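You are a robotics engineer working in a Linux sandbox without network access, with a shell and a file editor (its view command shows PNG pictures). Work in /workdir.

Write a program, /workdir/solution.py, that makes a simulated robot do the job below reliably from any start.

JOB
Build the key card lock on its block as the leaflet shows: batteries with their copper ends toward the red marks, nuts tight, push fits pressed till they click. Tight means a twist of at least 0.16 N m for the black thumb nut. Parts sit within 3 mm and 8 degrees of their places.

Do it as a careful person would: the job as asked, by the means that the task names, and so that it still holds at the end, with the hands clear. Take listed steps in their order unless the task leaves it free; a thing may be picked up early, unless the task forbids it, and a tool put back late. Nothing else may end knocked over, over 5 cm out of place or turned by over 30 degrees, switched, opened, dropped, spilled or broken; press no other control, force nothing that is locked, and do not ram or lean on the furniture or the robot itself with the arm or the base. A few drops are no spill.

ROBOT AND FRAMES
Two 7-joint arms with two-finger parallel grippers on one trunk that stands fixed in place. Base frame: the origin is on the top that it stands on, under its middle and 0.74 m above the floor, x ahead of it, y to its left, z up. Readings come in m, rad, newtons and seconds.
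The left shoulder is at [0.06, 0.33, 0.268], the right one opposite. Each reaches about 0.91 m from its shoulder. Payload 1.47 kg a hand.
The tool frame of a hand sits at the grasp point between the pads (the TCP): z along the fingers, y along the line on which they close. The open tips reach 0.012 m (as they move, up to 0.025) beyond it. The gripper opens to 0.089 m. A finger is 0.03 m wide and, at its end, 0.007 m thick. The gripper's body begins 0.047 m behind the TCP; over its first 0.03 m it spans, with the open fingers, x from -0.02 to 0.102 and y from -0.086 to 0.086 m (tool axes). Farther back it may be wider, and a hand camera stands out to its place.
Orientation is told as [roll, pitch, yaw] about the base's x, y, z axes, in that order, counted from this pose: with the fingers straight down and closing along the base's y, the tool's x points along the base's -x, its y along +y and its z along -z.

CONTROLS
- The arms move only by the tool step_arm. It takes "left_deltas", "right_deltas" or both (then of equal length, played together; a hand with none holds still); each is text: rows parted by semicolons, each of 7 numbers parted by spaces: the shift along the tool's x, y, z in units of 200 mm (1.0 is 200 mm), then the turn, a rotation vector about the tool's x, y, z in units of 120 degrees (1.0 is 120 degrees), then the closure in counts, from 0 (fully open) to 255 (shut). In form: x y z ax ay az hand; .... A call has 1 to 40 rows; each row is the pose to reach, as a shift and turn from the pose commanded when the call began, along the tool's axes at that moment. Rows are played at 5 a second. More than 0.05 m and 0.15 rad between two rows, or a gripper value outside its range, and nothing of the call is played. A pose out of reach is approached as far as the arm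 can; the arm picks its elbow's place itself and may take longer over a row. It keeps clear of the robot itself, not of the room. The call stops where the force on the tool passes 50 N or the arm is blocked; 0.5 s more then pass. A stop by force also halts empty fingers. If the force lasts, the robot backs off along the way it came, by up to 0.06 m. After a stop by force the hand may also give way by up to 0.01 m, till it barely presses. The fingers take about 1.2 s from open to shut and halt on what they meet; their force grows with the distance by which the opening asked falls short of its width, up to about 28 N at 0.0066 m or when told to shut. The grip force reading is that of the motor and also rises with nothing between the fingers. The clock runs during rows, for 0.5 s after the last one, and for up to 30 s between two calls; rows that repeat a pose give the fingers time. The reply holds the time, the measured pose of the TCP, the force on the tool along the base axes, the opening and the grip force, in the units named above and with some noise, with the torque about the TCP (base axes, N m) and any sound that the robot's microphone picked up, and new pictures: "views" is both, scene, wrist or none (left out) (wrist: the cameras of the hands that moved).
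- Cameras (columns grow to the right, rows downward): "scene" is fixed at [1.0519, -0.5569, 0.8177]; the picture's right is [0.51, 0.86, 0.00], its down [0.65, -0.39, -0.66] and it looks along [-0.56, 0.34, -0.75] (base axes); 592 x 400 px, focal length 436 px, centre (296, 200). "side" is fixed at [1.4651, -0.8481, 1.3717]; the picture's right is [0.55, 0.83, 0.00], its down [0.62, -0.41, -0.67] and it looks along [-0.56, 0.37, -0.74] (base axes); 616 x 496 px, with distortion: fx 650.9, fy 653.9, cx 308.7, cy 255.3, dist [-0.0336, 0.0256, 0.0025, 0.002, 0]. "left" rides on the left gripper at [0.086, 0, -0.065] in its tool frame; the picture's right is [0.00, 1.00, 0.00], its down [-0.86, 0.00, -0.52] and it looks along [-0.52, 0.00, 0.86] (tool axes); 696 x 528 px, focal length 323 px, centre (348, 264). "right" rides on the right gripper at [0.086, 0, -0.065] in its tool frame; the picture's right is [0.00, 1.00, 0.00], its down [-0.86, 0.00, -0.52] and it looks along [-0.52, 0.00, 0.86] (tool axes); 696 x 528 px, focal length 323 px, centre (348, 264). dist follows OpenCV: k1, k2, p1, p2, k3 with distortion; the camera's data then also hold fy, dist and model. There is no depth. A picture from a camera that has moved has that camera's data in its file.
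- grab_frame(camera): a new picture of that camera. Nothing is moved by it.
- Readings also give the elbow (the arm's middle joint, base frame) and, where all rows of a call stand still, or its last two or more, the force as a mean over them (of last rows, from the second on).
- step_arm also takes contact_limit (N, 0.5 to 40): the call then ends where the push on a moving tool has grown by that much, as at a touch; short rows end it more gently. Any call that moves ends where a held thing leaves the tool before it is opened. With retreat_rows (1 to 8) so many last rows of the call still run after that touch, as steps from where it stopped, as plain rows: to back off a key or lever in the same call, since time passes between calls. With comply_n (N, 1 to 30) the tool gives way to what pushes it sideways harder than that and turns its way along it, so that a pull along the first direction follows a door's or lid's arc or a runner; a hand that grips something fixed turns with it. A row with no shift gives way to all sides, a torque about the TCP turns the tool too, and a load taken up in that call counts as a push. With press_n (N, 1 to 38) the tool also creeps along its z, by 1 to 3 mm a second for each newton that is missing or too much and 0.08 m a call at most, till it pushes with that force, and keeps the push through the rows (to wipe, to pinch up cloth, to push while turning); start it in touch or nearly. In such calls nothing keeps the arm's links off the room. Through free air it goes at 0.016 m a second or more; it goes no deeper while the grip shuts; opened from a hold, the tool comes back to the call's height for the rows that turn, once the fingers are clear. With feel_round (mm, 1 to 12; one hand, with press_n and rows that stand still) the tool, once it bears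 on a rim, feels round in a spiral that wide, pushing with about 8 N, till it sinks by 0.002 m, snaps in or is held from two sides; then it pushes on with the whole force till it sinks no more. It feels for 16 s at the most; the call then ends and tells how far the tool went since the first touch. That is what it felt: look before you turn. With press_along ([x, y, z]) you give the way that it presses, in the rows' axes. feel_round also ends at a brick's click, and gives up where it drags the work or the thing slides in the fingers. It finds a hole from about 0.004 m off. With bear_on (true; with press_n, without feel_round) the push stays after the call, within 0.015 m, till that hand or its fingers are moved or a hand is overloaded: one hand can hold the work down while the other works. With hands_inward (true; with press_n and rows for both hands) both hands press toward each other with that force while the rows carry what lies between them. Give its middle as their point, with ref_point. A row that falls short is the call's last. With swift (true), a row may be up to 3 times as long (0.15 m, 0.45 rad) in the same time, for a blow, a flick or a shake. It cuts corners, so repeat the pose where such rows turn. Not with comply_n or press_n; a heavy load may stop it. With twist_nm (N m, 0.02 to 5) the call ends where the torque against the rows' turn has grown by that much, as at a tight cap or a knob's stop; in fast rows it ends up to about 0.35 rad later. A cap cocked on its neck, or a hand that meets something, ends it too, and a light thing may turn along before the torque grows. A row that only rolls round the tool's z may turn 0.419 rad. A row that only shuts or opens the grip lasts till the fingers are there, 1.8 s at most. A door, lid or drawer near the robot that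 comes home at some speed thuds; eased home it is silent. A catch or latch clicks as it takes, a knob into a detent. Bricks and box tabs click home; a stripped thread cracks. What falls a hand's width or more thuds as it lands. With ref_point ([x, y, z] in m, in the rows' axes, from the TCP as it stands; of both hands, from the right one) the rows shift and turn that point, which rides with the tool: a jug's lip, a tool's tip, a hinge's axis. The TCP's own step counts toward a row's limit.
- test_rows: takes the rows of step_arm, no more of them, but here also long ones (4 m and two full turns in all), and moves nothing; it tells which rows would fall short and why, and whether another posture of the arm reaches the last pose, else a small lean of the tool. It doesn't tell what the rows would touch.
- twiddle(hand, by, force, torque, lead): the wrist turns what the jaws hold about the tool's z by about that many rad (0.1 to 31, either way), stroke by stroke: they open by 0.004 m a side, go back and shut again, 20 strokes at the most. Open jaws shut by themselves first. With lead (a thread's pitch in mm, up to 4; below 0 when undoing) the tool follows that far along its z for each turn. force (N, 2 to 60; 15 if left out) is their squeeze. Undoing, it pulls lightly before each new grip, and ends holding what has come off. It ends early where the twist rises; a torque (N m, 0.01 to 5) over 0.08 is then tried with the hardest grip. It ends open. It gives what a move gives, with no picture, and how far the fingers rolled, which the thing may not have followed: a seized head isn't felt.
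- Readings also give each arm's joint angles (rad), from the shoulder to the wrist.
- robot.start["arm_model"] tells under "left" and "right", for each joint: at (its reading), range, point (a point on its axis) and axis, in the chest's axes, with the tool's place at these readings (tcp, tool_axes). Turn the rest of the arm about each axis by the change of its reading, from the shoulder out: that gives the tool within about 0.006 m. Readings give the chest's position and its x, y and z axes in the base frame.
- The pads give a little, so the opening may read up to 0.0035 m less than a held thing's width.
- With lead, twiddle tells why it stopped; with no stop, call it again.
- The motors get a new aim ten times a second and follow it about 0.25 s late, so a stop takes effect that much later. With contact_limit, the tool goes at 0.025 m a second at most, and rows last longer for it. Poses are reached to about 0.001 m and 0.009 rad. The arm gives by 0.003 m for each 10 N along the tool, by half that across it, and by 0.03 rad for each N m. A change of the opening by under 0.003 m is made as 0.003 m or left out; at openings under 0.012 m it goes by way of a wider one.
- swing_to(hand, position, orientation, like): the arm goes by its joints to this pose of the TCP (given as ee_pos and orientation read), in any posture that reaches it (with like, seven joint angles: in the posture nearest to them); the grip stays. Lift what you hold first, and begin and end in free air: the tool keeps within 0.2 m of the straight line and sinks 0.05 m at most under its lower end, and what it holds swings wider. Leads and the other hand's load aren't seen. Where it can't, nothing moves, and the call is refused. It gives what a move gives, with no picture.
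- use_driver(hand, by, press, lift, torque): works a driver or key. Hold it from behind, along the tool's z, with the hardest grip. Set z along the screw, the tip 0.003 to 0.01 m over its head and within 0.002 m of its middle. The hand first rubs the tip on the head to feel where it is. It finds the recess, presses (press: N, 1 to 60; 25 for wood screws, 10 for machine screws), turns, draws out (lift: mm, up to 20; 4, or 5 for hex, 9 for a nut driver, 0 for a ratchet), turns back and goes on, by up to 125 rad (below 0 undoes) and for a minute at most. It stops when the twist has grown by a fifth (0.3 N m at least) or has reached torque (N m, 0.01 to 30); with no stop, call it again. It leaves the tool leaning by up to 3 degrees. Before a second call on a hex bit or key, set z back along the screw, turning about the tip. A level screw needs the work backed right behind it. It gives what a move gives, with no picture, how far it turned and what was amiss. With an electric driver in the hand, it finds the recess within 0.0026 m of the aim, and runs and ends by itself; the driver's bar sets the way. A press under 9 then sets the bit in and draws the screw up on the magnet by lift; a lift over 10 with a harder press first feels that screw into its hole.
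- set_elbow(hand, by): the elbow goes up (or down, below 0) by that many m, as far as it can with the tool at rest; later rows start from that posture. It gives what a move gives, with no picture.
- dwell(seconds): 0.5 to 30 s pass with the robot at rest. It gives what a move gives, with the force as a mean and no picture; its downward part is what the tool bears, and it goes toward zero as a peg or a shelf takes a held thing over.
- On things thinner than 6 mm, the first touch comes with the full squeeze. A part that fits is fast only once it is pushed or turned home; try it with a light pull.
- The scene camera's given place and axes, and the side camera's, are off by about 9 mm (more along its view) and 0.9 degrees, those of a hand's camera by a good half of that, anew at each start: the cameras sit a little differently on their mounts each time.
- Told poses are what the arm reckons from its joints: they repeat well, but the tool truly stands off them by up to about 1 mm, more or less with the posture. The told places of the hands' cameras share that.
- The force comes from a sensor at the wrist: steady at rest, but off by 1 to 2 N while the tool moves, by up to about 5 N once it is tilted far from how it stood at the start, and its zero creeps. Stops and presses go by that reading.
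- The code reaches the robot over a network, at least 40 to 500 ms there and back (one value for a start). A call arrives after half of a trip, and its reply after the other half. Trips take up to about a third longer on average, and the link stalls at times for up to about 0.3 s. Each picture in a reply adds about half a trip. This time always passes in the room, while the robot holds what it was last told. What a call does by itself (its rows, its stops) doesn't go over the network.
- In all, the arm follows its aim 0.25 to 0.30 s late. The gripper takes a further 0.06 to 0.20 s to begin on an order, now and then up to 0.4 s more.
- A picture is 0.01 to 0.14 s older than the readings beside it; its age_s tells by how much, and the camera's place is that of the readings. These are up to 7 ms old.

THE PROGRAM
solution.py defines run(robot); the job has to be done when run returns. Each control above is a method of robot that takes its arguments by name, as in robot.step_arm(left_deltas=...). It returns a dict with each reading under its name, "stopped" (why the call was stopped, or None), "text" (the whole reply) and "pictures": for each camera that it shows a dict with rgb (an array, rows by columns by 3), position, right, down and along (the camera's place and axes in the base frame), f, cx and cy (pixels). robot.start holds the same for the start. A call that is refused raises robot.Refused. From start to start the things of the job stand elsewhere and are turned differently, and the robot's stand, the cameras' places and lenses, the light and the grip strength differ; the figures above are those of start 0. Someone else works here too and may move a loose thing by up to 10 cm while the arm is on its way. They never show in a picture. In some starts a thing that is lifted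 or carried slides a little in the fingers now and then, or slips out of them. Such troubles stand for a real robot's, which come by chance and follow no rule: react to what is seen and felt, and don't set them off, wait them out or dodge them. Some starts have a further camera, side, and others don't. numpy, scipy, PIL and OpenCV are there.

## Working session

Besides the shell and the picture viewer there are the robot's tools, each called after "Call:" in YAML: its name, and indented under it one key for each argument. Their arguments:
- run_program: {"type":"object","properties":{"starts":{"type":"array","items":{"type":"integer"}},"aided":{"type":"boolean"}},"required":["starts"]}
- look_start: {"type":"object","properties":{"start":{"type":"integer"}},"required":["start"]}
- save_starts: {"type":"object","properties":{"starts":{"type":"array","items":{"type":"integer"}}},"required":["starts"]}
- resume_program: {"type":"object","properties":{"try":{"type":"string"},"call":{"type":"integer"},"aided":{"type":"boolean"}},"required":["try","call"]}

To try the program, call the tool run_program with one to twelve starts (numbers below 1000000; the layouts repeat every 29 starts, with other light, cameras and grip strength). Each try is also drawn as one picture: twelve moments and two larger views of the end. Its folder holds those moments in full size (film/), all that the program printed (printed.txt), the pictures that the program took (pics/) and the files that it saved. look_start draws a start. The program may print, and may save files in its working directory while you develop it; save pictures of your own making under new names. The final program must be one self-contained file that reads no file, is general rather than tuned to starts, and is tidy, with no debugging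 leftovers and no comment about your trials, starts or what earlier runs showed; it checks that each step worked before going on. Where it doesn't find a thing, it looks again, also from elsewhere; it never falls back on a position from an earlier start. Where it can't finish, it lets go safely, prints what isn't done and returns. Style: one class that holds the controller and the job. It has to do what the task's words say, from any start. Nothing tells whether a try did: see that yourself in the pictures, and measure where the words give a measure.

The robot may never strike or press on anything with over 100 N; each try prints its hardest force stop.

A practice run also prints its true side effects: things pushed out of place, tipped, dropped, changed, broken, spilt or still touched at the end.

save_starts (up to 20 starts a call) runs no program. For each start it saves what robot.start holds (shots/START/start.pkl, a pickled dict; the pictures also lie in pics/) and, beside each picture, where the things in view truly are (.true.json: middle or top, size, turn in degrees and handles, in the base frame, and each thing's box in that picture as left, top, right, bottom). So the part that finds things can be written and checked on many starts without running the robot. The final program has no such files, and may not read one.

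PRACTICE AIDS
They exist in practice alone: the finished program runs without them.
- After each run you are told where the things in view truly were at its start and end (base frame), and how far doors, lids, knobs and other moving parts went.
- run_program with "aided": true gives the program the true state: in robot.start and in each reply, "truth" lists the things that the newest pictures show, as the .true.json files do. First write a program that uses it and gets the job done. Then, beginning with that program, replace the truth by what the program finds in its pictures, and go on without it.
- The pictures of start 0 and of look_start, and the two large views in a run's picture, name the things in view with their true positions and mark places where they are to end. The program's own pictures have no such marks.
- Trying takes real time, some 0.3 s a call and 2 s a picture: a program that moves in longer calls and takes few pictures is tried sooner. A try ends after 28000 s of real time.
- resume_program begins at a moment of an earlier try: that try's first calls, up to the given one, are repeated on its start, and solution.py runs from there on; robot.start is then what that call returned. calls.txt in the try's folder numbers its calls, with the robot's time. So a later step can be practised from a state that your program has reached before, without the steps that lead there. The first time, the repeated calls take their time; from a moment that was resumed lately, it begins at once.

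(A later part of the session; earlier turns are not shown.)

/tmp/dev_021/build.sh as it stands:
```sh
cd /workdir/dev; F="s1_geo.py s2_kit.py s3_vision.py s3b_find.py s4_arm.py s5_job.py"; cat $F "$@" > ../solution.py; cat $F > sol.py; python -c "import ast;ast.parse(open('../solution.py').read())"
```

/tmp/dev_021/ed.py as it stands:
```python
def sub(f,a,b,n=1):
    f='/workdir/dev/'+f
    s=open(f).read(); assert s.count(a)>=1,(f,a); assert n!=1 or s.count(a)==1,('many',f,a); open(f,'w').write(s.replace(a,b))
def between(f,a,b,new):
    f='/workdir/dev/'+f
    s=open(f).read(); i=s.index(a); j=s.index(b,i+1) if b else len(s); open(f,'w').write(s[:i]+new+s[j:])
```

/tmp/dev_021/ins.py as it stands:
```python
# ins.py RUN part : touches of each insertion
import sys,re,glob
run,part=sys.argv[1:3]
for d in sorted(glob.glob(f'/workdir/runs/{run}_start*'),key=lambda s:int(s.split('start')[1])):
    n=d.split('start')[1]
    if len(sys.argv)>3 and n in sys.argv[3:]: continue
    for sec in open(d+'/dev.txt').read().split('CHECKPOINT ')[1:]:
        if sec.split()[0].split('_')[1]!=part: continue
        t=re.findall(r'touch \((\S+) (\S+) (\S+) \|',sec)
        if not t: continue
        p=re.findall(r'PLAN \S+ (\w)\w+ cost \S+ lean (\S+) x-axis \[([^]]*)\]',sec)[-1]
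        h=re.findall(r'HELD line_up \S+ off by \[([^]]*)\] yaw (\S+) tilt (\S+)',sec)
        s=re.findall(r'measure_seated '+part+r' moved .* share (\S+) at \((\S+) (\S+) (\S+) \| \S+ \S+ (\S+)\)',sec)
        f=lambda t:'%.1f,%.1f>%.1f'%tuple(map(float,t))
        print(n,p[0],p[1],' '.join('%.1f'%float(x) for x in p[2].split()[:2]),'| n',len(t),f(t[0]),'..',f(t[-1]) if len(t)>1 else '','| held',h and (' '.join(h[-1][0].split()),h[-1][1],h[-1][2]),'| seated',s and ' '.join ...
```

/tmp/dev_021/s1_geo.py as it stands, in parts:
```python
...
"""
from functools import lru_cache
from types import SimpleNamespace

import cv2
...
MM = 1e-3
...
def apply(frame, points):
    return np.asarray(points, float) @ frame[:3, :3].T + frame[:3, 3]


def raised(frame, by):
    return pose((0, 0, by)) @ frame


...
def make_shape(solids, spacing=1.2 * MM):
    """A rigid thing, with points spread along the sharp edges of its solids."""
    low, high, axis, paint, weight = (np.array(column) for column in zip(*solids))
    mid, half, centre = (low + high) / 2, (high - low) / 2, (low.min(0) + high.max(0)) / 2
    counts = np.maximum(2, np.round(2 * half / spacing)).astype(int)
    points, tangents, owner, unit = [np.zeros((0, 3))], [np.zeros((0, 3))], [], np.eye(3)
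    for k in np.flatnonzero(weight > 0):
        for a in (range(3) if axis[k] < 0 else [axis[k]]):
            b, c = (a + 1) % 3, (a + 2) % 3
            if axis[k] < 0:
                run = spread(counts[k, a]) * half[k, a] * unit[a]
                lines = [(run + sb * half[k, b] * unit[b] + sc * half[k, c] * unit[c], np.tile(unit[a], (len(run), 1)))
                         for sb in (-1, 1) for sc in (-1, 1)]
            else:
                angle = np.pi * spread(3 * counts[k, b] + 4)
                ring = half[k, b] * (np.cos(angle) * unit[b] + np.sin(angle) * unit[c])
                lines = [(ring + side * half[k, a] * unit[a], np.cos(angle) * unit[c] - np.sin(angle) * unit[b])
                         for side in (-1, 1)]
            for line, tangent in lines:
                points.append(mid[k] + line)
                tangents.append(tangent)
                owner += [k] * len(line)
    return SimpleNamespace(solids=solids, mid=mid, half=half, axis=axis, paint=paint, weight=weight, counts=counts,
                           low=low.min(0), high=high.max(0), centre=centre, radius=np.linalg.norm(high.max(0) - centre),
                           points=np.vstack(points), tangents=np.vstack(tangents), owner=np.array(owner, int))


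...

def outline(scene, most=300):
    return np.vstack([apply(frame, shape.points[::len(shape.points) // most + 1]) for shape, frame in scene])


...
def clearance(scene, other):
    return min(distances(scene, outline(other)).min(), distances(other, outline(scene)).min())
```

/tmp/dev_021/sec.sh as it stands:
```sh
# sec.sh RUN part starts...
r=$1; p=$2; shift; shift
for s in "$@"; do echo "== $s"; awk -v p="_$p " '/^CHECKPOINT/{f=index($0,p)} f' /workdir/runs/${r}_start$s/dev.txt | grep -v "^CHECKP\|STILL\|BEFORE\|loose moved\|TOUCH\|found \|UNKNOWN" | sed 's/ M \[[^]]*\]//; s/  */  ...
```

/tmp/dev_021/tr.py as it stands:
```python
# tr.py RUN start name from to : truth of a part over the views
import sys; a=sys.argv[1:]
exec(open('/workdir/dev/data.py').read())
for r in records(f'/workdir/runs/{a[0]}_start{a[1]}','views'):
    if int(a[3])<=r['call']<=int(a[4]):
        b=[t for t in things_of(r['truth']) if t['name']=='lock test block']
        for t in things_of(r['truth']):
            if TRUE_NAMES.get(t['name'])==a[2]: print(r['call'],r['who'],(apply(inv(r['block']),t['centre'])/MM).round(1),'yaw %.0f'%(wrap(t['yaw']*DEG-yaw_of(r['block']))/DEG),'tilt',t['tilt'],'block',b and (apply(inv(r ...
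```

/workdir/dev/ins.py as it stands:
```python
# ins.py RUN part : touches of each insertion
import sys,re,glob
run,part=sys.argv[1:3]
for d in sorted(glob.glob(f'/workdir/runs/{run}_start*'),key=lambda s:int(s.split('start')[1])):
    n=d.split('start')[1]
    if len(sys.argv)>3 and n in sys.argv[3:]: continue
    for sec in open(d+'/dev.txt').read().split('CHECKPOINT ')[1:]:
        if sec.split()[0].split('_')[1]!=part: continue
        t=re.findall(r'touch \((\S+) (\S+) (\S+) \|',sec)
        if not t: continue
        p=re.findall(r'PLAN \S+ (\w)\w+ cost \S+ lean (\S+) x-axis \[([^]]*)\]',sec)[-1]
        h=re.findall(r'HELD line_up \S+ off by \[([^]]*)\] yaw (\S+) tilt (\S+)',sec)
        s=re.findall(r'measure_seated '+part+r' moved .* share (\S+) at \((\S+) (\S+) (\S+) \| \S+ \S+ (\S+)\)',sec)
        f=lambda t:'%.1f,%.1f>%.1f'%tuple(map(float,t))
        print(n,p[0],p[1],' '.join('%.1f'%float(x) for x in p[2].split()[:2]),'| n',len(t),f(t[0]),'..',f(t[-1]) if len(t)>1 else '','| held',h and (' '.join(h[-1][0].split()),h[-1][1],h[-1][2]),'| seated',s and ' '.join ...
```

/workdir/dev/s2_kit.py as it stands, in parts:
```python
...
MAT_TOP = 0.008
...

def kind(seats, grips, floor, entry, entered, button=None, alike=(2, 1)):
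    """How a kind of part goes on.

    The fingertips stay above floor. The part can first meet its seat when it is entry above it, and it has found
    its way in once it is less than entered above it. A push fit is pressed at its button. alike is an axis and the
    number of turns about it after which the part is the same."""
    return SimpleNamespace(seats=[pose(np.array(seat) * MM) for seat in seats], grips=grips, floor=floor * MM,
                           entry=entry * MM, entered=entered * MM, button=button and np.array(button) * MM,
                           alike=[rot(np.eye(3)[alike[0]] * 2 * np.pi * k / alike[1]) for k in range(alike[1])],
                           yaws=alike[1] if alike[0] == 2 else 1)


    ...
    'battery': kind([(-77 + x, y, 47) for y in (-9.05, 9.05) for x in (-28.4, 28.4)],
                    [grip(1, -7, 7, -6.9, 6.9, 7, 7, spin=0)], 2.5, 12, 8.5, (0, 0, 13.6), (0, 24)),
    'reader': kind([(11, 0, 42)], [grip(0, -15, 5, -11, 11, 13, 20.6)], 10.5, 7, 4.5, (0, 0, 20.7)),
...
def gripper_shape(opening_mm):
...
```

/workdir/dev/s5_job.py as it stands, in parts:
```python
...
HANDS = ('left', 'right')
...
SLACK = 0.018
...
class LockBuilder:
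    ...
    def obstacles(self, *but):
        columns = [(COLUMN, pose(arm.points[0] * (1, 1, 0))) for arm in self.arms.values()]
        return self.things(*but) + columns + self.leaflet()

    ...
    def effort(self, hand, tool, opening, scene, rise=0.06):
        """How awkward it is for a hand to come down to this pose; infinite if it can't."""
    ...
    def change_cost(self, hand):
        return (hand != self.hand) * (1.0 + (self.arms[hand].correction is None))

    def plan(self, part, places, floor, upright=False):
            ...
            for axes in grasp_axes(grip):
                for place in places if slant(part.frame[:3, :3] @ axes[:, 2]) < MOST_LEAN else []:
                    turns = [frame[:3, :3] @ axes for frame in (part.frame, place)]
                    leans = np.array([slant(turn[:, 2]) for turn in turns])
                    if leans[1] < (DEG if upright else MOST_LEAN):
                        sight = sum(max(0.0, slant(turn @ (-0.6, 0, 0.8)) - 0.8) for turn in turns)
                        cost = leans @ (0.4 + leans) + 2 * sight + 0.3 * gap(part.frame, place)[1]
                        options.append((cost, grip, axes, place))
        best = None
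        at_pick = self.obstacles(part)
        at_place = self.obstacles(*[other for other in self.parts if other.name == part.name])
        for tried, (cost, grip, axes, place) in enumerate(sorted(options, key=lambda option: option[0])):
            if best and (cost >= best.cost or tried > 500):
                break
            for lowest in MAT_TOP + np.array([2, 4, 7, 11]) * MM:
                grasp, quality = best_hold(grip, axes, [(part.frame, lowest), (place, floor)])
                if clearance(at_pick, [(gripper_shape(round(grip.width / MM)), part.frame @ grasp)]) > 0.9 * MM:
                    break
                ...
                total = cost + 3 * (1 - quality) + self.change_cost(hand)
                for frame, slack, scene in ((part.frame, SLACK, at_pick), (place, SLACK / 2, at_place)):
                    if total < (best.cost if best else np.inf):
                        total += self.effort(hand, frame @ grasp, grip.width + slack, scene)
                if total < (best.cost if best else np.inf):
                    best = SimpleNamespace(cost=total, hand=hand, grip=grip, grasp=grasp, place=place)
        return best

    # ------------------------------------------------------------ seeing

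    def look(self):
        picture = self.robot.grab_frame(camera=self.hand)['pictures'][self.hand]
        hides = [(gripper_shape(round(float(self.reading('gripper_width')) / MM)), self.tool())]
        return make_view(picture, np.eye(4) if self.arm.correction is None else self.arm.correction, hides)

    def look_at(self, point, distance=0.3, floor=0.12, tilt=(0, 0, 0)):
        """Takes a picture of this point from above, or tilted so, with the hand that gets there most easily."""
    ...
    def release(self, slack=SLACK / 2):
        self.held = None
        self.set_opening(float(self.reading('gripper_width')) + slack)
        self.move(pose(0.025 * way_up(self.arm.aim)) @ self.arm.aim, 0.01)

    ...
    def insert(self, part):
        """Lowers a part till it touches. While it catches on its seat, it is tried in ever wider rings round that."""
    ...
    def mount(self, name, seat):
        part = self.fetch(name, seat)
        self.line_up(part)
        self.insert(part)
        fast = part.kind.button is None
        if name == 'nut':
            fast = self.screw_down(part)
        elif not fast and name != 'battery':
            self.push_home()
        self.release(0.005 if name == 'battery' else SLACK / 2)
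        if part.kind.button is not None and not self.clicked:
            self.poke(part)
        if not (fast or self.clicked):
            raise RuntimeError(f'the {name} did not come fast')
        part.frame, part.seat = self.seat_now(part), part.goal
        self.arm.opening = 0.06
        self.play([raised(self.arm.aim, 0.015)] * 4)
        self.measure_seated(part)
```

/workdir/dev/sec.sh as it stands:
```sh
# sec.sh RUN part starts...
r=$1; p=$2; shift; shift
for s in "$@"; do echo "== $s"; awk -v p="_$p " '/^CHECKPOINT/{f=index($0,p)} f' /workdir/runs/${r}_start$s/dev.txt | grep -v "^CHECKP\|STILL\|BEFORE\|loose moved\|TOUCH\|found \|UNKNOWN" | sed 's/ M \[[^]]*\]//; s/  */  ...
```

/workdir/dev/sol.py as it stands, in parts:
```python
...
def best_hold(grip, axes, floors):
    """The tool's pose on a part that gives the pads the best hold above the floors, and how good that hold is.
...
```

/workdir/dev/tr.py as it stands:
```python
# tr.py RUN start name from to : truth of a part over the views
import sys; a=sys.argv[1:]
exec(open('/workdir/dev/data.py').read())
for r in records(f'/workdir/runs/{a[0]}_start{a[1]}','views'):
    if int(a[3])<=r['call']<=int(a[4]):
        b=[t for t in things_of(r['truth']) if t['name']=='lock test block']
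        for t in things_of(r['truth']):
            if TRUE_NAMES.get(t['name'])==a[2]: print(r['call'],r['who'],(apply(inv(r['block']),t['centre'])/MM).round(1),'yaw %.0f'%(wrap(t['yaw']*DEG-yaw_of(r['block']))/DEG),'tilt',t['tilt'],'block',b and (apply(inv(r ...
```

```bash
cd /workdir && python dev/ins.py 021 battery 6 9 | tr -d "'" | cut -c1-125; sh dev/sec.sh 021 battery 7 | sed -n 28,50p | cut -c1-140
```

```text
1 r 0/0 1.0 -0.0 | n 1 0.0,0.0>5.2 ..  | held (0.4 0.3 0.2, 1, 17) | seated 0.84 -105.72 -9.12 47.40 -0.01 
1 r 0/0 1.0 -0.0 | n 1 0.1,0.3>5.7 ..  | held (0.9 -0.4 0.5, -0, 15) | seated 0.82 -49.11 -9.13 47.40 0.05 
1 r 15/15 -1.0 0.0 | n 12 0.3,-0.1>11.7 .. -0.9,-2.1>9.3 | held (0.5 0.1 -0.7, 0, 20) | seated 0.80 -105.80 8.92 47.40 -0.94 
1 r 22/22 0.9 0.0 | n 1 -0.5,1.0>6.0 ..  | held (0.5 0.5 0.5, 0, 15) | seated 0.80 -49.17 9.01 47.40 -0.69 
2 r 0/0 1.0 -0.0 | n 1 0.1,-0.2>5.6 ..  | held (1. -0.4 -0., 0, 15) | seated 0.72 -105.95 -9.12 47.40 -0.21 
2 r 0/0 1.0 0.0 | n 1 0.1,0.5>5.5 ..  | held (-0.1 -0.2 0.5, -0, 17) | seated 0.72 -49.24 -9.20 47.40 -0.06 
2 r 15/15 -1.0 -0.0 | n 1 0.3,0.1>8.1 ..  | held (0.8 0.2 0.8, 0, 14) | seated 0.70 -105.98 9.28 47.40 0.66 
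2 r 15/15 1.0 0.0 | n 1 -0.8,0.9>7.5 ..  | held (-0.3 0. 0.4, 0, 15) | seated 0.71 -49.45 9.18 47.40 0.09 
4 r 0/0 1.0 -0.0 | n 1 -0.1,0.4>7.1 ..  | held (1.8 -0.9 0.4, 0, 15) | seated 0.86 -105.83 -8.99 47.40 -0.28 
4 r 0/0 1.0 0.0 | n 1 -0.2,0.1>5.6 ..  | held (0.8 -1. -0.5, 1, 16) | seated 0.86 -49.17 -8.89 47.40 0.22 
4 r 0/0 1.0 -0.0 | n 1 -0.2,0.6>7.1 ..  | held (1.9 -0.9 -0.7, 0, 27) | seated 0.84 -105.66 9.22 47.40 0.32 
4 r 15/15 1.0 0.0 | n 1 0.3,0.5>6.8 ..  | held (0.8 -0.6 0., 0, 14) | seated 0.83 -49.31 9.19 47.40 -0.97 
5 r 0/0 1.0 -0.0 | n 1 0.5,0.0>4.5 ..  | held (-0.3 -0.5 -0., -0, 14) | seated 0.90 -105.77 -8.88 47.40 -0.41 
5 r 8/8 1.0 -0.0 | n 1 -0.8,0.3>6.7 ..  | held (1.1 -0.5 0.2, -0, 15) | seated 0.84 -49.20 -8.79 47.40 -0.22 
5 r 22/23 -0.9 -0.0 | n 1 0.8,1.2>8.0 ..  | held (-0.2 -0.1 0.5, -0, 15) | seated 0.83 -105.92 9.12 47.40 1.17 
5 r 23/22 0.9 0.0 | n 1 0.5,0.6>6.2 ..  | held (-0.3 -0.1 -0.6, -0, 15) | seated 0.80 -49.34 9.23 47.40 -0.38 
7 r 0/0 1.0 -0.0 | n 1 -0.0,0.1>4.8 ..  | held (0.8 0.5 -0.3, -0, 15) | seated 0.73 -105.87 -8.58 47.40 0.09 
7 r 8/7 1.0 -0.0 | n 1 -0.1,0.4>6.7 ..  | held (0.1 0.2 1.4, -0, 14) | seated 0.69 -49.30 -8.68 47.40 0.20 
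7 r 22/22 -0.9 0.0 | n 10 -0.2,-0.2>11.2 .. -2.4,0.4>9.3 | held (0.3 -0.5 0.4, 0, 14) | seated [] TROUBLE
7 r 23/22 0.9 0.0 | n 38 0.7,0.8>19.5 .. -223.1,-91.3>-40.0 | held (0.4 -0.2 1.4, 1, 15) | seated [] TROUBLE
7 r 23/22 0.9 0.0 | n 1 0.3,1.3>6.5 ..  | held (-0.5 -0.1 0.4, 0, 14) | seated 0.68 -49.47 9.49 47.40 -0.47 
20 r 0/0 -1.0 -0.0 | n 2 0.0,-0.3>11.1 .. 0.8,1.3>6.2 | held (-0. 0.3 0.3, 0, 15) | seated 0.61 -104.18 -9.06 47.40 -0.91 
20 r 0/0 -1.0 0.0 | n 1 0.7,0.1>5.6 ..  | held (0.4 0.5 -0.1, 0, 15) | seated 0.66 -47.92 -9.02 47.40 -1.13 
20 r 0/0 1.0 0.0 | n 1 0.3,-0.3>8.3 ..  | held (0.2 -0. 0., 0, 14) | seated 0.59 -104.30 8.89 47.40 0.17 
20 r 0/0 1.0 -0.0 | n 1 -0.3,0.2>7.5 ..  | held (0. 0.2 0.2, 1, 12) | seated 0.62 -47.96 8.96 47.40 1.11 
22 l 7/8 1.0 -0.0 | n 1 0.1,0.0>5.6 ..  | held (1. 1.4 0.1, -0, 16) | seated 0.66 -105.08 -9.02 47.40 -0.33 
22 l 7/7 -1.0 0.0 | n 1 0.1,0.2>5.8 ..  | held (0.5 -1.8 0.5, -0, 15) | seated 0.69 -48.35 -8.67 47.40 -0.41 
22 l 22/22 -0.9 0.0 | n 6 -0.8,0.5>11.4 .. 0.9,-0.4>8.4 | held (0.6 -1.5 0.5, -0, 15) | seated 0.65 -105.11 8.94 47.40 0.68 
22 l 23/23 0.9 0.0 | n 1 -0.3,1.3>7.1 ..  | held (0.7 1.1 0.5, -0, 15) | seated 0.67 -48.27 9.31 47.40 0.12 
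24 r 0/0 1.0 -0.0 | n 1 1.0,-0.2>8.7 ..  | held (-0.5 -0.3 0.6, 0, 15) | seated 0.76 -106.09 -9.04 47.40 0.28 
24 r 0/0 1.0 0.0 | n 1 -0.2,0.4>5.5 ..  | held (-0.6 0.2 -0., -0, 15) | seated 0.77 -49.31 -8.78 47.40 0.12 
24 r 15/15 1.0 -0.0 | n 1 0.6,0.5>7.5 ..  | held (-0.4 -0. -0.2, 0, 15) | seated 0.74 -106.36 9.11 47.40 -0.29 
24 r 15/15 -1.0 0.0 | n 1 0.7,0.3>8.7 ..  | held (1.3 0.1 0.4, 0, 15) | seated 0.72 -49.42 9.26 47.40 -0.22 
26 r 0/0 1.0 -0.0 | n 1 0.3,0.3>5.6 ..  | held (1.4 0.2 0.9, -0, 15) | seated 0.82 -105.89 -8.99 47.40 0.22 
26 r 0/0 1.0 0.0 | n 1 0.0,-0.2>5.9 ..  | held (1.4 0.1 -0.4, -0, 15) | seated 0.77 -49.09 -8.98 47.40 0.33 
26 r 8/8 1.0 -0.0 | n 1 -0.1,0.1>7.2 ..  | held (0.8 -0.1 0.1, 0, 15) | seated 0.79 -105.87 9.14 47.40 0.14 
26 r 7/7 1.0 0.0 | n 1 -0.2,0.4>6.5 ..  | held (0.8 -0.2 0.6, -0, 14) | seated 0.79 -49.22 9.15 47.40 -0.64 
 press 1 tip [-50.04 -9.66 60.66] F [0.9 0. 1.9] w 0.0
 126 measure_block block moved (-0.24 0.09 0.05 | -0.01 -0.00 -0.01) share 0.61 at (548.02 -288.68 8.05 | -0.01 -0.00 -12.55)
 126 measure_seated battery moved (-0.45 0.37 -0.00 | -0.00 -0.00 0.20) share 0.69 at (-49.30 -8.68 47.40 | -0.00 -0.00 0.20)
 TRUE battery off by [ 1. -0.3 -0.5] yaw -1 tilt 16
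PLAN battery right cost 3.62 lean 22/22 x-axis [-0.92 0. 0.38] tip [-8.16 0. 8.21] 0.4 s at 251 s
 TRUE battery off by [-0.7 -0.1 0. ] yaw -0 tilt 15
 taken w 13.6 27.8 q [ 0.32 -0.38 -0.04 2.94 0.22 0.94 -2.8 ]
 HELD take battery off by [0.5 0.2 0.3] yaw -0 tilt 14
 HELD line_up battery off by [ 0.3 -0.5 0.4] yaw 0 tilt 14
 140 measure_held battery moved (-0.24 -0.00 0.10 | -0.00 0.03 0.00) share 0.24 at (-106.39 9.21 71.35 | 0.11 -0.08 0.26)
 140 measure_block block moved (-0.62 -0.06 0.27 | -0.00 0.00 -0.06) share 0.70 at (547.40 -288.60 8.27 | -0.00 0.01 -12.61)
 touch (-0.18 -0.24 11.23 | -0.37 0.05 -0.17) F [0.2 0.4 0.4] w 13.6
 touch (0.55 0.91 10.22 | 0.00 -0.18 0.36) F [0.3 0. 0.2] w 13.6
 touch (-0.01 0.49 9.83 | 0.27 0.34 -0.15) F [0.6 0.2 0.3] w 13.6
 touch (-1.66 0.18 10.02 | 0.11 -0.12 -0.20) F [0.5 0.2 0.8] w 13.6
 touch (0.36 -0.84 9.53 | -0.37 0.05 0.28) F [0.6 0.1 0.5] w 13.6
 touch (0.04 -0.88 11.32 | 0.11 -0.18 -0.14) F [0.4 0.2 0.2] w 13.6
 touch (0.63 0.14 11.03 | 0.00 -0.01 -0.16) F [ 0.3 -0.1 0.9] w 13.6
 touch (-0.52 1.94 10.73 | 0.16 0.28 0.12) F [0.7 0. 0.1] w 13.6
 touch (-1.23 0.87 9.62 | -0.10 -0.12 0.12) F [0.5 0.2 1.1] w 13.6
 touch (-2.39 0.43 9.32 | -0.10 -0.06 -0.40) F [0.3 0.3 0.2] w 13.6
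 touch tip [-106.25 8.98 69.97] F [-0.1 0.1 -0.1] w 0.0
 [168 step_arm] stopped in row 4 (right hand): the force on the tool passed its limit at 96 N (the readings are from after the stop); the co
```

```bash
cd /workdir && awk '/^#### 16[4-9] |^#### 170 /{f=1} /^#### 171 /{f=0} f' runs/021_start7/log.txt | grep -v "^left\|^chest\|elbow\|joint" | sed 's/0.000000/0/g' | cut -c1-420; sh dev/sec.sh 021 battery 7 | sed -n 50,56p | cut -c1-140; python dev/tr.py 021 7 battery 173 176; grep -h "passed its limit" runs/021_start*/dev.txt | cut -c1-110
```

```text
#### 164 step_arm {'right_deltas': '0.005458 0.000013 -0.013092 0 0 0 255; 0.005458 0.000013 -0.013092 0 0 0 255'}
time_s: 312.5
right_ee_pos: [0.4454, -0.2561, 0.1239]
right_orientation: [0.0, 0.395, -0.218]
right_force: [0.5, 0.2, 0.1]
right_moment: [-0.05, 0.03, -0.01]
right_gripper_width: 0.0
right_grip_force: 22.9
#### 165 swing_to {'hand': 'right', 'position': [0.4459884181990718, -0.25664183407148716, 0.12065863986500214], 'orientation': [0.0, 0.0, 2.9215605763606987], 'like': [0.1883330685130762, -0.08899812189197963, 0.0, 2.478508844117366, -6.385119061869641e-05, 0.7522521169689806, 0.40822209896800077]}
time_s: 317.2
right_ee_pos: [0.4463, -0.2565, 0.1207]
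right_orientation: [0.003, 0.002, 2.922]
right_force: [-0.2, 0.3, -0.5]
right_moment: [-0.07, -0.04, -0.01]
right_gripper_width: 0.0
right_grip_force: 22.0
#### 166 step_arm {'right_deltas': '-0.001479 0.000863 0.056334 0.001432 -0.000955 0.000208 255; -0.001479 0.000863 0.056334 0.001432 -0.000955 0.000208 255'}
time_s: 318.4
right_ee_pos: [0.4456, -0.2566, 0.1095]
right_orientation: [-0.001, -0.005, 2.923]
right_force: [0.0, 0.1, -0.3]
right_moment: [-0.05, -0.02, 0.0]
right_gripper_width: 0.0
right_grip_force: 22.6
#### 167 step_arm 255; 0.001190 -0.000065 0.043912 -0.000238 0.001194 0.000343 255; 0.001587 -0.000086 0.058549 -0.000317 0.001592 0.000457 255; 0.001984 -0.000108 0.073186 -0.000396 0.001990 0.000572 255; 0.002380 -0.000129 0.087824 -0.000476 0.002388 0.000686 255; 0.002380 -0.000129 0.087824 -0.000476 0.002388 0.000686 255', 'contact_limit': 3}
time_s: 320.1
right_ee_pos: [0.4458, -0.2567, 0.1029]
right_orientation: [-0.001, -0.005, 2.923]
right_force: [-0.1, 0.1, -0.1]
right_moment: [-0.06, -0.01, -0.01]
right_gripper_width: 0.0
right_grip_force: 21.6
stopped in row 4 (right hand): the force on the tool changed by as much as was asked; the commanded pose now lies on the row's line, as far along as the tool got
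#### 168 step_arm 00 0 0 255; 0 0 0 0 0 0 255; 0 0 0 0 0 0 255; 0 0 0 0 0 0 255; 0 0 0 0 0 0 255', 'press_n': 12, 'press_along': [0.005, 0.001, 1.0], 'comply_n': 1.5}
time_s: 321.7
right_ee_pos: [0.4479, -0.2564, 0.1023]
right_orientation: [0.0, -0.009, 2.923]
right_force: [-0.2, 0.5, 1.0]
right_mean force: [-4.09, -1.08, 15.0]
right_moment: [-0.08, 0.03, -0.02]
right_gripper_width: 0.0
right_grip_force: 22.8
stops so far: 1, the hardest at 96 N
stopped in row 4 (right hand): the force on the tool passed its limit at 96 N (the readings are from after the stop); the commanded pose is now the measured one
#### 169 step_arm 000 0 0 255; 0 0 0 0 0 0 255; 0 0 0 0 0 0 255; 0 0 0 0 0 0 255; 0 0 0 0 0 0 255', 'press_n': 21, 'press_along': [0.009, -0.0, 1.0], 'comply_n': 1.5}
time_s: 324.0
right_ee_pos: [0.4508, -0.2565, 0.101]
right_orientation: [-0.002, -0.026, 2.922]
right_force: [-0.6, 0.1, 19.0]
right_mean force: [-2.02, -0.58, 17.21]
right_moment: [-0.08, 0.33, 0.01]
right_gripper_width: 0.0
right_grip_force: 23.0
stops so far: 1, the hardest at 96 N
#### 170 step_arm 0 0 255; 0 0 0 0 0 0 255; 0 0 0 0 0 0 255; 0 0 0 0 0 0 255; 0 0 0 0 0 0 255', 'press_n': 30, 'press_along': [0.026, 0.002, 0.9997], 'comply_n': 1.5}
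time_s: 326.3
right_ee_pos: [0.4518, -0.2562, 0.1004]
right_orientation: [0.009, -0.071, 2.925]
right_force: [1.4, 1.5, 28.5]
right_mean force: [-0.64, 0.06, 28.03]
right_moment: [-0.04, 0.48, -0.01]
right_gripper_width: 0.0
right_grip_force: 22.5
stops so far: 1, the hardest at 96 N
 [168 step_arm] stopped in row 4 (right hand): the force on the tool passed its limit at 96 N (the readings are from after the stop); the co
 press 12 tip [-104.36 9.7 69.37] F [-0.2 0.5 1. ] w 0.0
 press 21 tip [-101.93 10.29 68.08] F [-0.6 0.1 19. ] w 0.0
 press 30 tip [-102.12 10.52 67.53] F [ 1.4 1.5 28.5] w 0.0
 press 38 tip [-102.02 10.31 66.02] F [ 4.2 0.2 35.7] w 0.0
 press 1 tip [-106.99 6.99 67.42] F [ 2.4 -0.2 2.2] w 0.0
TROUBLE the battery did not come fast at call 173 tool (-103.97 8.00 115.33 | 177.59 1.33 -15.02) q [ 0.21 0.02 -0.04 2.31 0.04 0.98 0.34]
175 mount [-112.7    7.2   60.7] yaw 6 tilt 49 block [ 0.7 -0.3 42.7] 
175 mount [-104.9   -9.5   53.7] yaw -0 tilt 14 block [ 0.7 -0.3 42.7] 
175 mount [-329.2  -83.3    6.7] yaw 180 tilt 15 block [ 0.7 -0.3 42.7] 
175 mount [-47.6  -9.   53.7] yaw -0 tilt 15 block [ 0.7 -0.3 42.7] 
    [214 step_arm] stopped in row 3 (right hand): the force on the tool passed its limit at 50 N (the readings
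    [244 swing_to] stopped (right hand): the force on the tool passed its limit at 50 N (the readings are from
    [665 swing_to] stopped (right hand): the force on the tool passed its limit at 64 N (the readings are from
    [168 step_arm] stopped in row 4 (right hand): the force on the tool passed its limit at 96 N (the readings
```

```bash
cd /workdir && cat > /tmp/e.py <<'E'
import sys; sys.path.insert(0,'/workdir/dev')
from ed import *
sub('s1_geo.py','''    return SimpleNamespace(solids=solids, mid=mid, half=half, axis=axis, paint=paint, weight=weight, counts=counts,
                           low=low.min(0), high=high.max(0), centre=centre, radius=np.linalg.norm(high.max(0) - centre),
                           points=np.vstack(points), tangents=np.vstack(tangents), owner=np.array(owner, int))
''','''    points, signs = np.vstack(points), np.array(list(product((-1, 1), repeat=3)))
    corners = (mid[axis < 0, None] + half[axis < 0, None] * signs).reshape(-1, 3)
    return SimpleNamespace(solids=solids, mid=mid, half=half, axis=axis, paint=paint, weight=weight, counts=counts,
                           low=low.min(0), high=high.max(0), centre=centre, radius=np.linalg.norm(high.max(0) - centre),
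                           points=points, tangents=np.vstack(tangents), owner=np.array(owner, int),
                           outline=np.vstack([corners, points[::len(points) // 250 + 1]]))
''')
sub('s1_geo.py','''def outline(scene, most=300):
    return np.vstack([apply(frame, shape.points[::len(shape.points) // most + 1]) for shape, frame in scene])''','''def outline(scene):
    return np.vstack([apply(frame, shape.outline) for shape, frame in scene])''')
sub('s1_geo.py','from functools import lru_cache\n','from functools import lru_cache\nfrom itertools import product\n')
between('s5_job.py','        best = None\n        at_pick','    # ------------------------------------------------------------ seeing','''        best, scene = None, self.obstacles(part)
        for tried, (cost, grip, axes, place) in enumerate(sorted(options, key=lambda option: option[0])):
            if best and (cost >= best.cost or tried > 500):
                break
            for lowest in MAT_TOP + np.array([2, 4, 7, 11]) * MM:
                grasp, quality = best_hold(grip, axes, [(part.frame, lowest), (place, place[2, 3] + floor)])
                if clearance(scene, [(gripper_shape(round(grip.width / MM)), part.frame @ grasp)]) > 0.9 * MM:
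                    break
            else:
                continue
            for hand in HANDS if quality > 0.25 else []:
                total = cost + 3 * (1 - quality) + self.change_cost(hand)
                for frame, slack in ((part.frame, SLACK), (raised(place, part.kind.sprung), part.kind.slack)):
                    if total < (best.cost if best else np.inf):
                        total += self.effort(hand, frame @ grasp, grip.width + slack, scene)
                if total < (best.cost if best else np.inf):
                    best = SimpleNamespace(cost=total, hand=hand, grip=grip, grasp=grasp, place=place)
        return best

'''.replace('place[2, 3] + floor','floor'))
sub('s2_kit.py','button=None, alike=(2, 1)):','button=None, alike=(2, 1), sprung=0, slack=9):')
sub('s2_kit.py',"yaws=alike[1] if alike[0] == 2 else 1)","yaws=alike[1] if alike[0] == 2 else 1, sprung=sprung * MM, slack=slack * MM)")
sub('s2_kit.py',"2.5, 12, 8.5, (0, 0, 13.6), (0, 24))","-3, 12, 8.5, (0, 0, 13.6), (0, 24), 7.5, 5)")
E
python /tmp/e.py; sh dev/build.sh xdev.py /tmp/x2.py; python dev/t_plan.py 7 9 1 | cut -c1-150 | grep  "==\|battery"
```

```text
== start 7
PLAN battery right cost 1.59 lean 7/7 x-axis [ 0.99 -0.    0.13] tip [ 4.42 -0.    4.05] 1.3 s at 0 s
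PLAN battery right cost 0.63 lean 8/8 x-axis [ 0.99 -0.   -0.13] tip [-4.42 -0.    4.05] 1.0 s at 0 s
PLAN none battery
PLAN none battery
== start 9
PLAN battery right cost 1.16 lean 7/7 x-axis [-0.99  0.   -0.13] tip [4.42 0.   4.05] 0.4 s at 0 s
PLAN battery right cost 0.21 lean 7/7 x-axis [-0.99  0.   -0.13] tip [4.42 0.   4.05] 0.3 s at 0 s
PLAN battery right cost 0.77 lean 0/15 x-axis [ 1. -0.  0.] tip [ 0.   -0.    4.25] 1.4 s at 0 s
PLAN battery right cost 1.63 lean 0/15 x-axis [ 1. -0.  0.] tip [ 0.   -0.    4.25] 1.3 s at 0 s
== start 1
PLAN battery right cost 1.48 lean 7/7 x-axis [0.99 0.   0.13] tip [ 4.42 -0.    4.05] 1.2 s at 0 s
PLAN battery right cost 0.53 lean 8/8 x-axis [ 0.99 -0.   -0.13] tip [-4.42 -0.    4.05] 0.9 s at 0 s
PLAN none battery
PLAN none battery
```

```bash
cd /workdir && cat > /tmp/e.py <<'E'
import sys; sys.path.insert(0,'/workdir/dev')
from ed import *
between('s5_job.py','            for lowest in MAT_TOP','    # ------------------------------------------------------------ seeing','''            stays = (part.frame, grip.width + SLACK), (raised(place, part.kind.sprung), grip.width + part.kind.slack)
            for lowest in MAT_TOP + np.array([2.5, 3.3, 4.2, 7, 11]) * MM:
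                grasp, quality = best_hold(grip, axes, [(part.frame, lowest), (place, floor)])
                if all(clearance(scene, [(gripper_shape(round(opening / MM)), frame @ grasp)]) > 0.7 * MM
                       for frame, opening in ((part.frame, grip.width), stays[1])):
                    break
            else:
                continue
            for hand in HANDS if quality > 0.25 else []:
                total = cost + 3 * (1 - quality) + self.change_cost(hand)
                for frame, opening in stays:
                    if total < (best.cost if best else np.inf):
                        total += self.effort(hand, frame @ grasp, opening, scene)
                if total < (best.cost if best else np.inf):
                    best = SimpleNamespace(cost=total, hand=hand, grip=grip, grasp=grasp, place=place)
        return best

''')
sub('s5_job.py',"self.release(0.005 if name == 'battery' else SLACK / 2)","self.release(part.kind.slack)")
E
python /tmp/e.py; sh dev/build.sh xdev.py /tmp/x2.py; python dev/t_plan.py 7 22 1 5 | cut -c1-150 | grep  "==\|battery\|none"
```

```text
== start 7
PLAN battery right cost 1.65 lean 0/0 x-axis [ 1. -0.  0.] tip [ 0.   -0.    4.25] 2.2 s at 0 s
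PLAN battery right cost 0.82 lean 8/8 x-axis [ 0.99 -0.   -0.13] tip [-4.36 -0.    4.55] 2.4 s at 0 s
PLAN battery right cost 4.06 lean 22/27 x-axis [-0.92  0.1   0.37] tip [-5.64  0.    9.07] 8.2 s at 0 s
PLAN battery right cost 5.29 lean 23/27 x-axis [0.92 0.1  0.37] tip [5.64 0.   9.07] 7.3 s at 0 s
== start 22
PLAN battery left cost 2.27 lean 8/17 x-axis [0.99 0.03 0.13] tip [ 4.36 -0.    4.55] 5.8 s at 0 s
PLAN battery left cost 0.40 lean 7/7 x-axis [-0.99 -0.    0.13] tip [-4.36  0.    4.55] 0.7 s at 0 s
PLAN battery left cost 3.88 lean 22/27 x-axis [-0.92  0.1   0.37] tip [-5.64  0.    9.07] 7.8 s at 0 s
PLAN battery left cost 4.88 lean 23/27 x-axis [0.92 0.1  0.37] tip [5.64 0.   9.07] 7.3 s at 0 s
== start 1
PLAN battery right cost 1.55 lean 0/0 x-axis [1. 0. 0.] tip [ 0.   -0.    4.25] 1.7 s at 0 s
PLAN battery right cost 0.67 lean 0/0 x-axis [1. 0. 0.] tip [ 0.   -0.    4.25] 1.6 s at 0 s
PLAN battery right cost 3.33 lean 15/21 x-axis [-0.97  0.07  0.25] tip [-7.15  0.    7.36] 8.2 s at 0 s
PLAN battery right cost 4.14 lean 15/21 x-axis [0.97 0.07 0.25] tip [7.15 0.   7.36] 7.5 s at 0 s
== start 5
PLAN battery right cost 1.66 lean 0/0 x-axis [1. 0. 0.] tip [ 0.   -0.    4.25] 2.4 s at 0 s
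PLAN battery right cost 0.83 lean 8/8 x-axis [ 0.99  0.   -0.13] tip [-4.36 -0.    4.55] 2.4 s at 0 s
PLAN battery right cost 4.08 lean 22/27 x-axis [-0.92  0.1   0.37] tip [-5.64  0.    9.07] 7.7 s at 0 s
PLAN battery right cost 5.45 lean 23/27 x-axis [0.92 0.1  0.37] tip [5.64 0.   9.07] 7.4 s at 0 s
```

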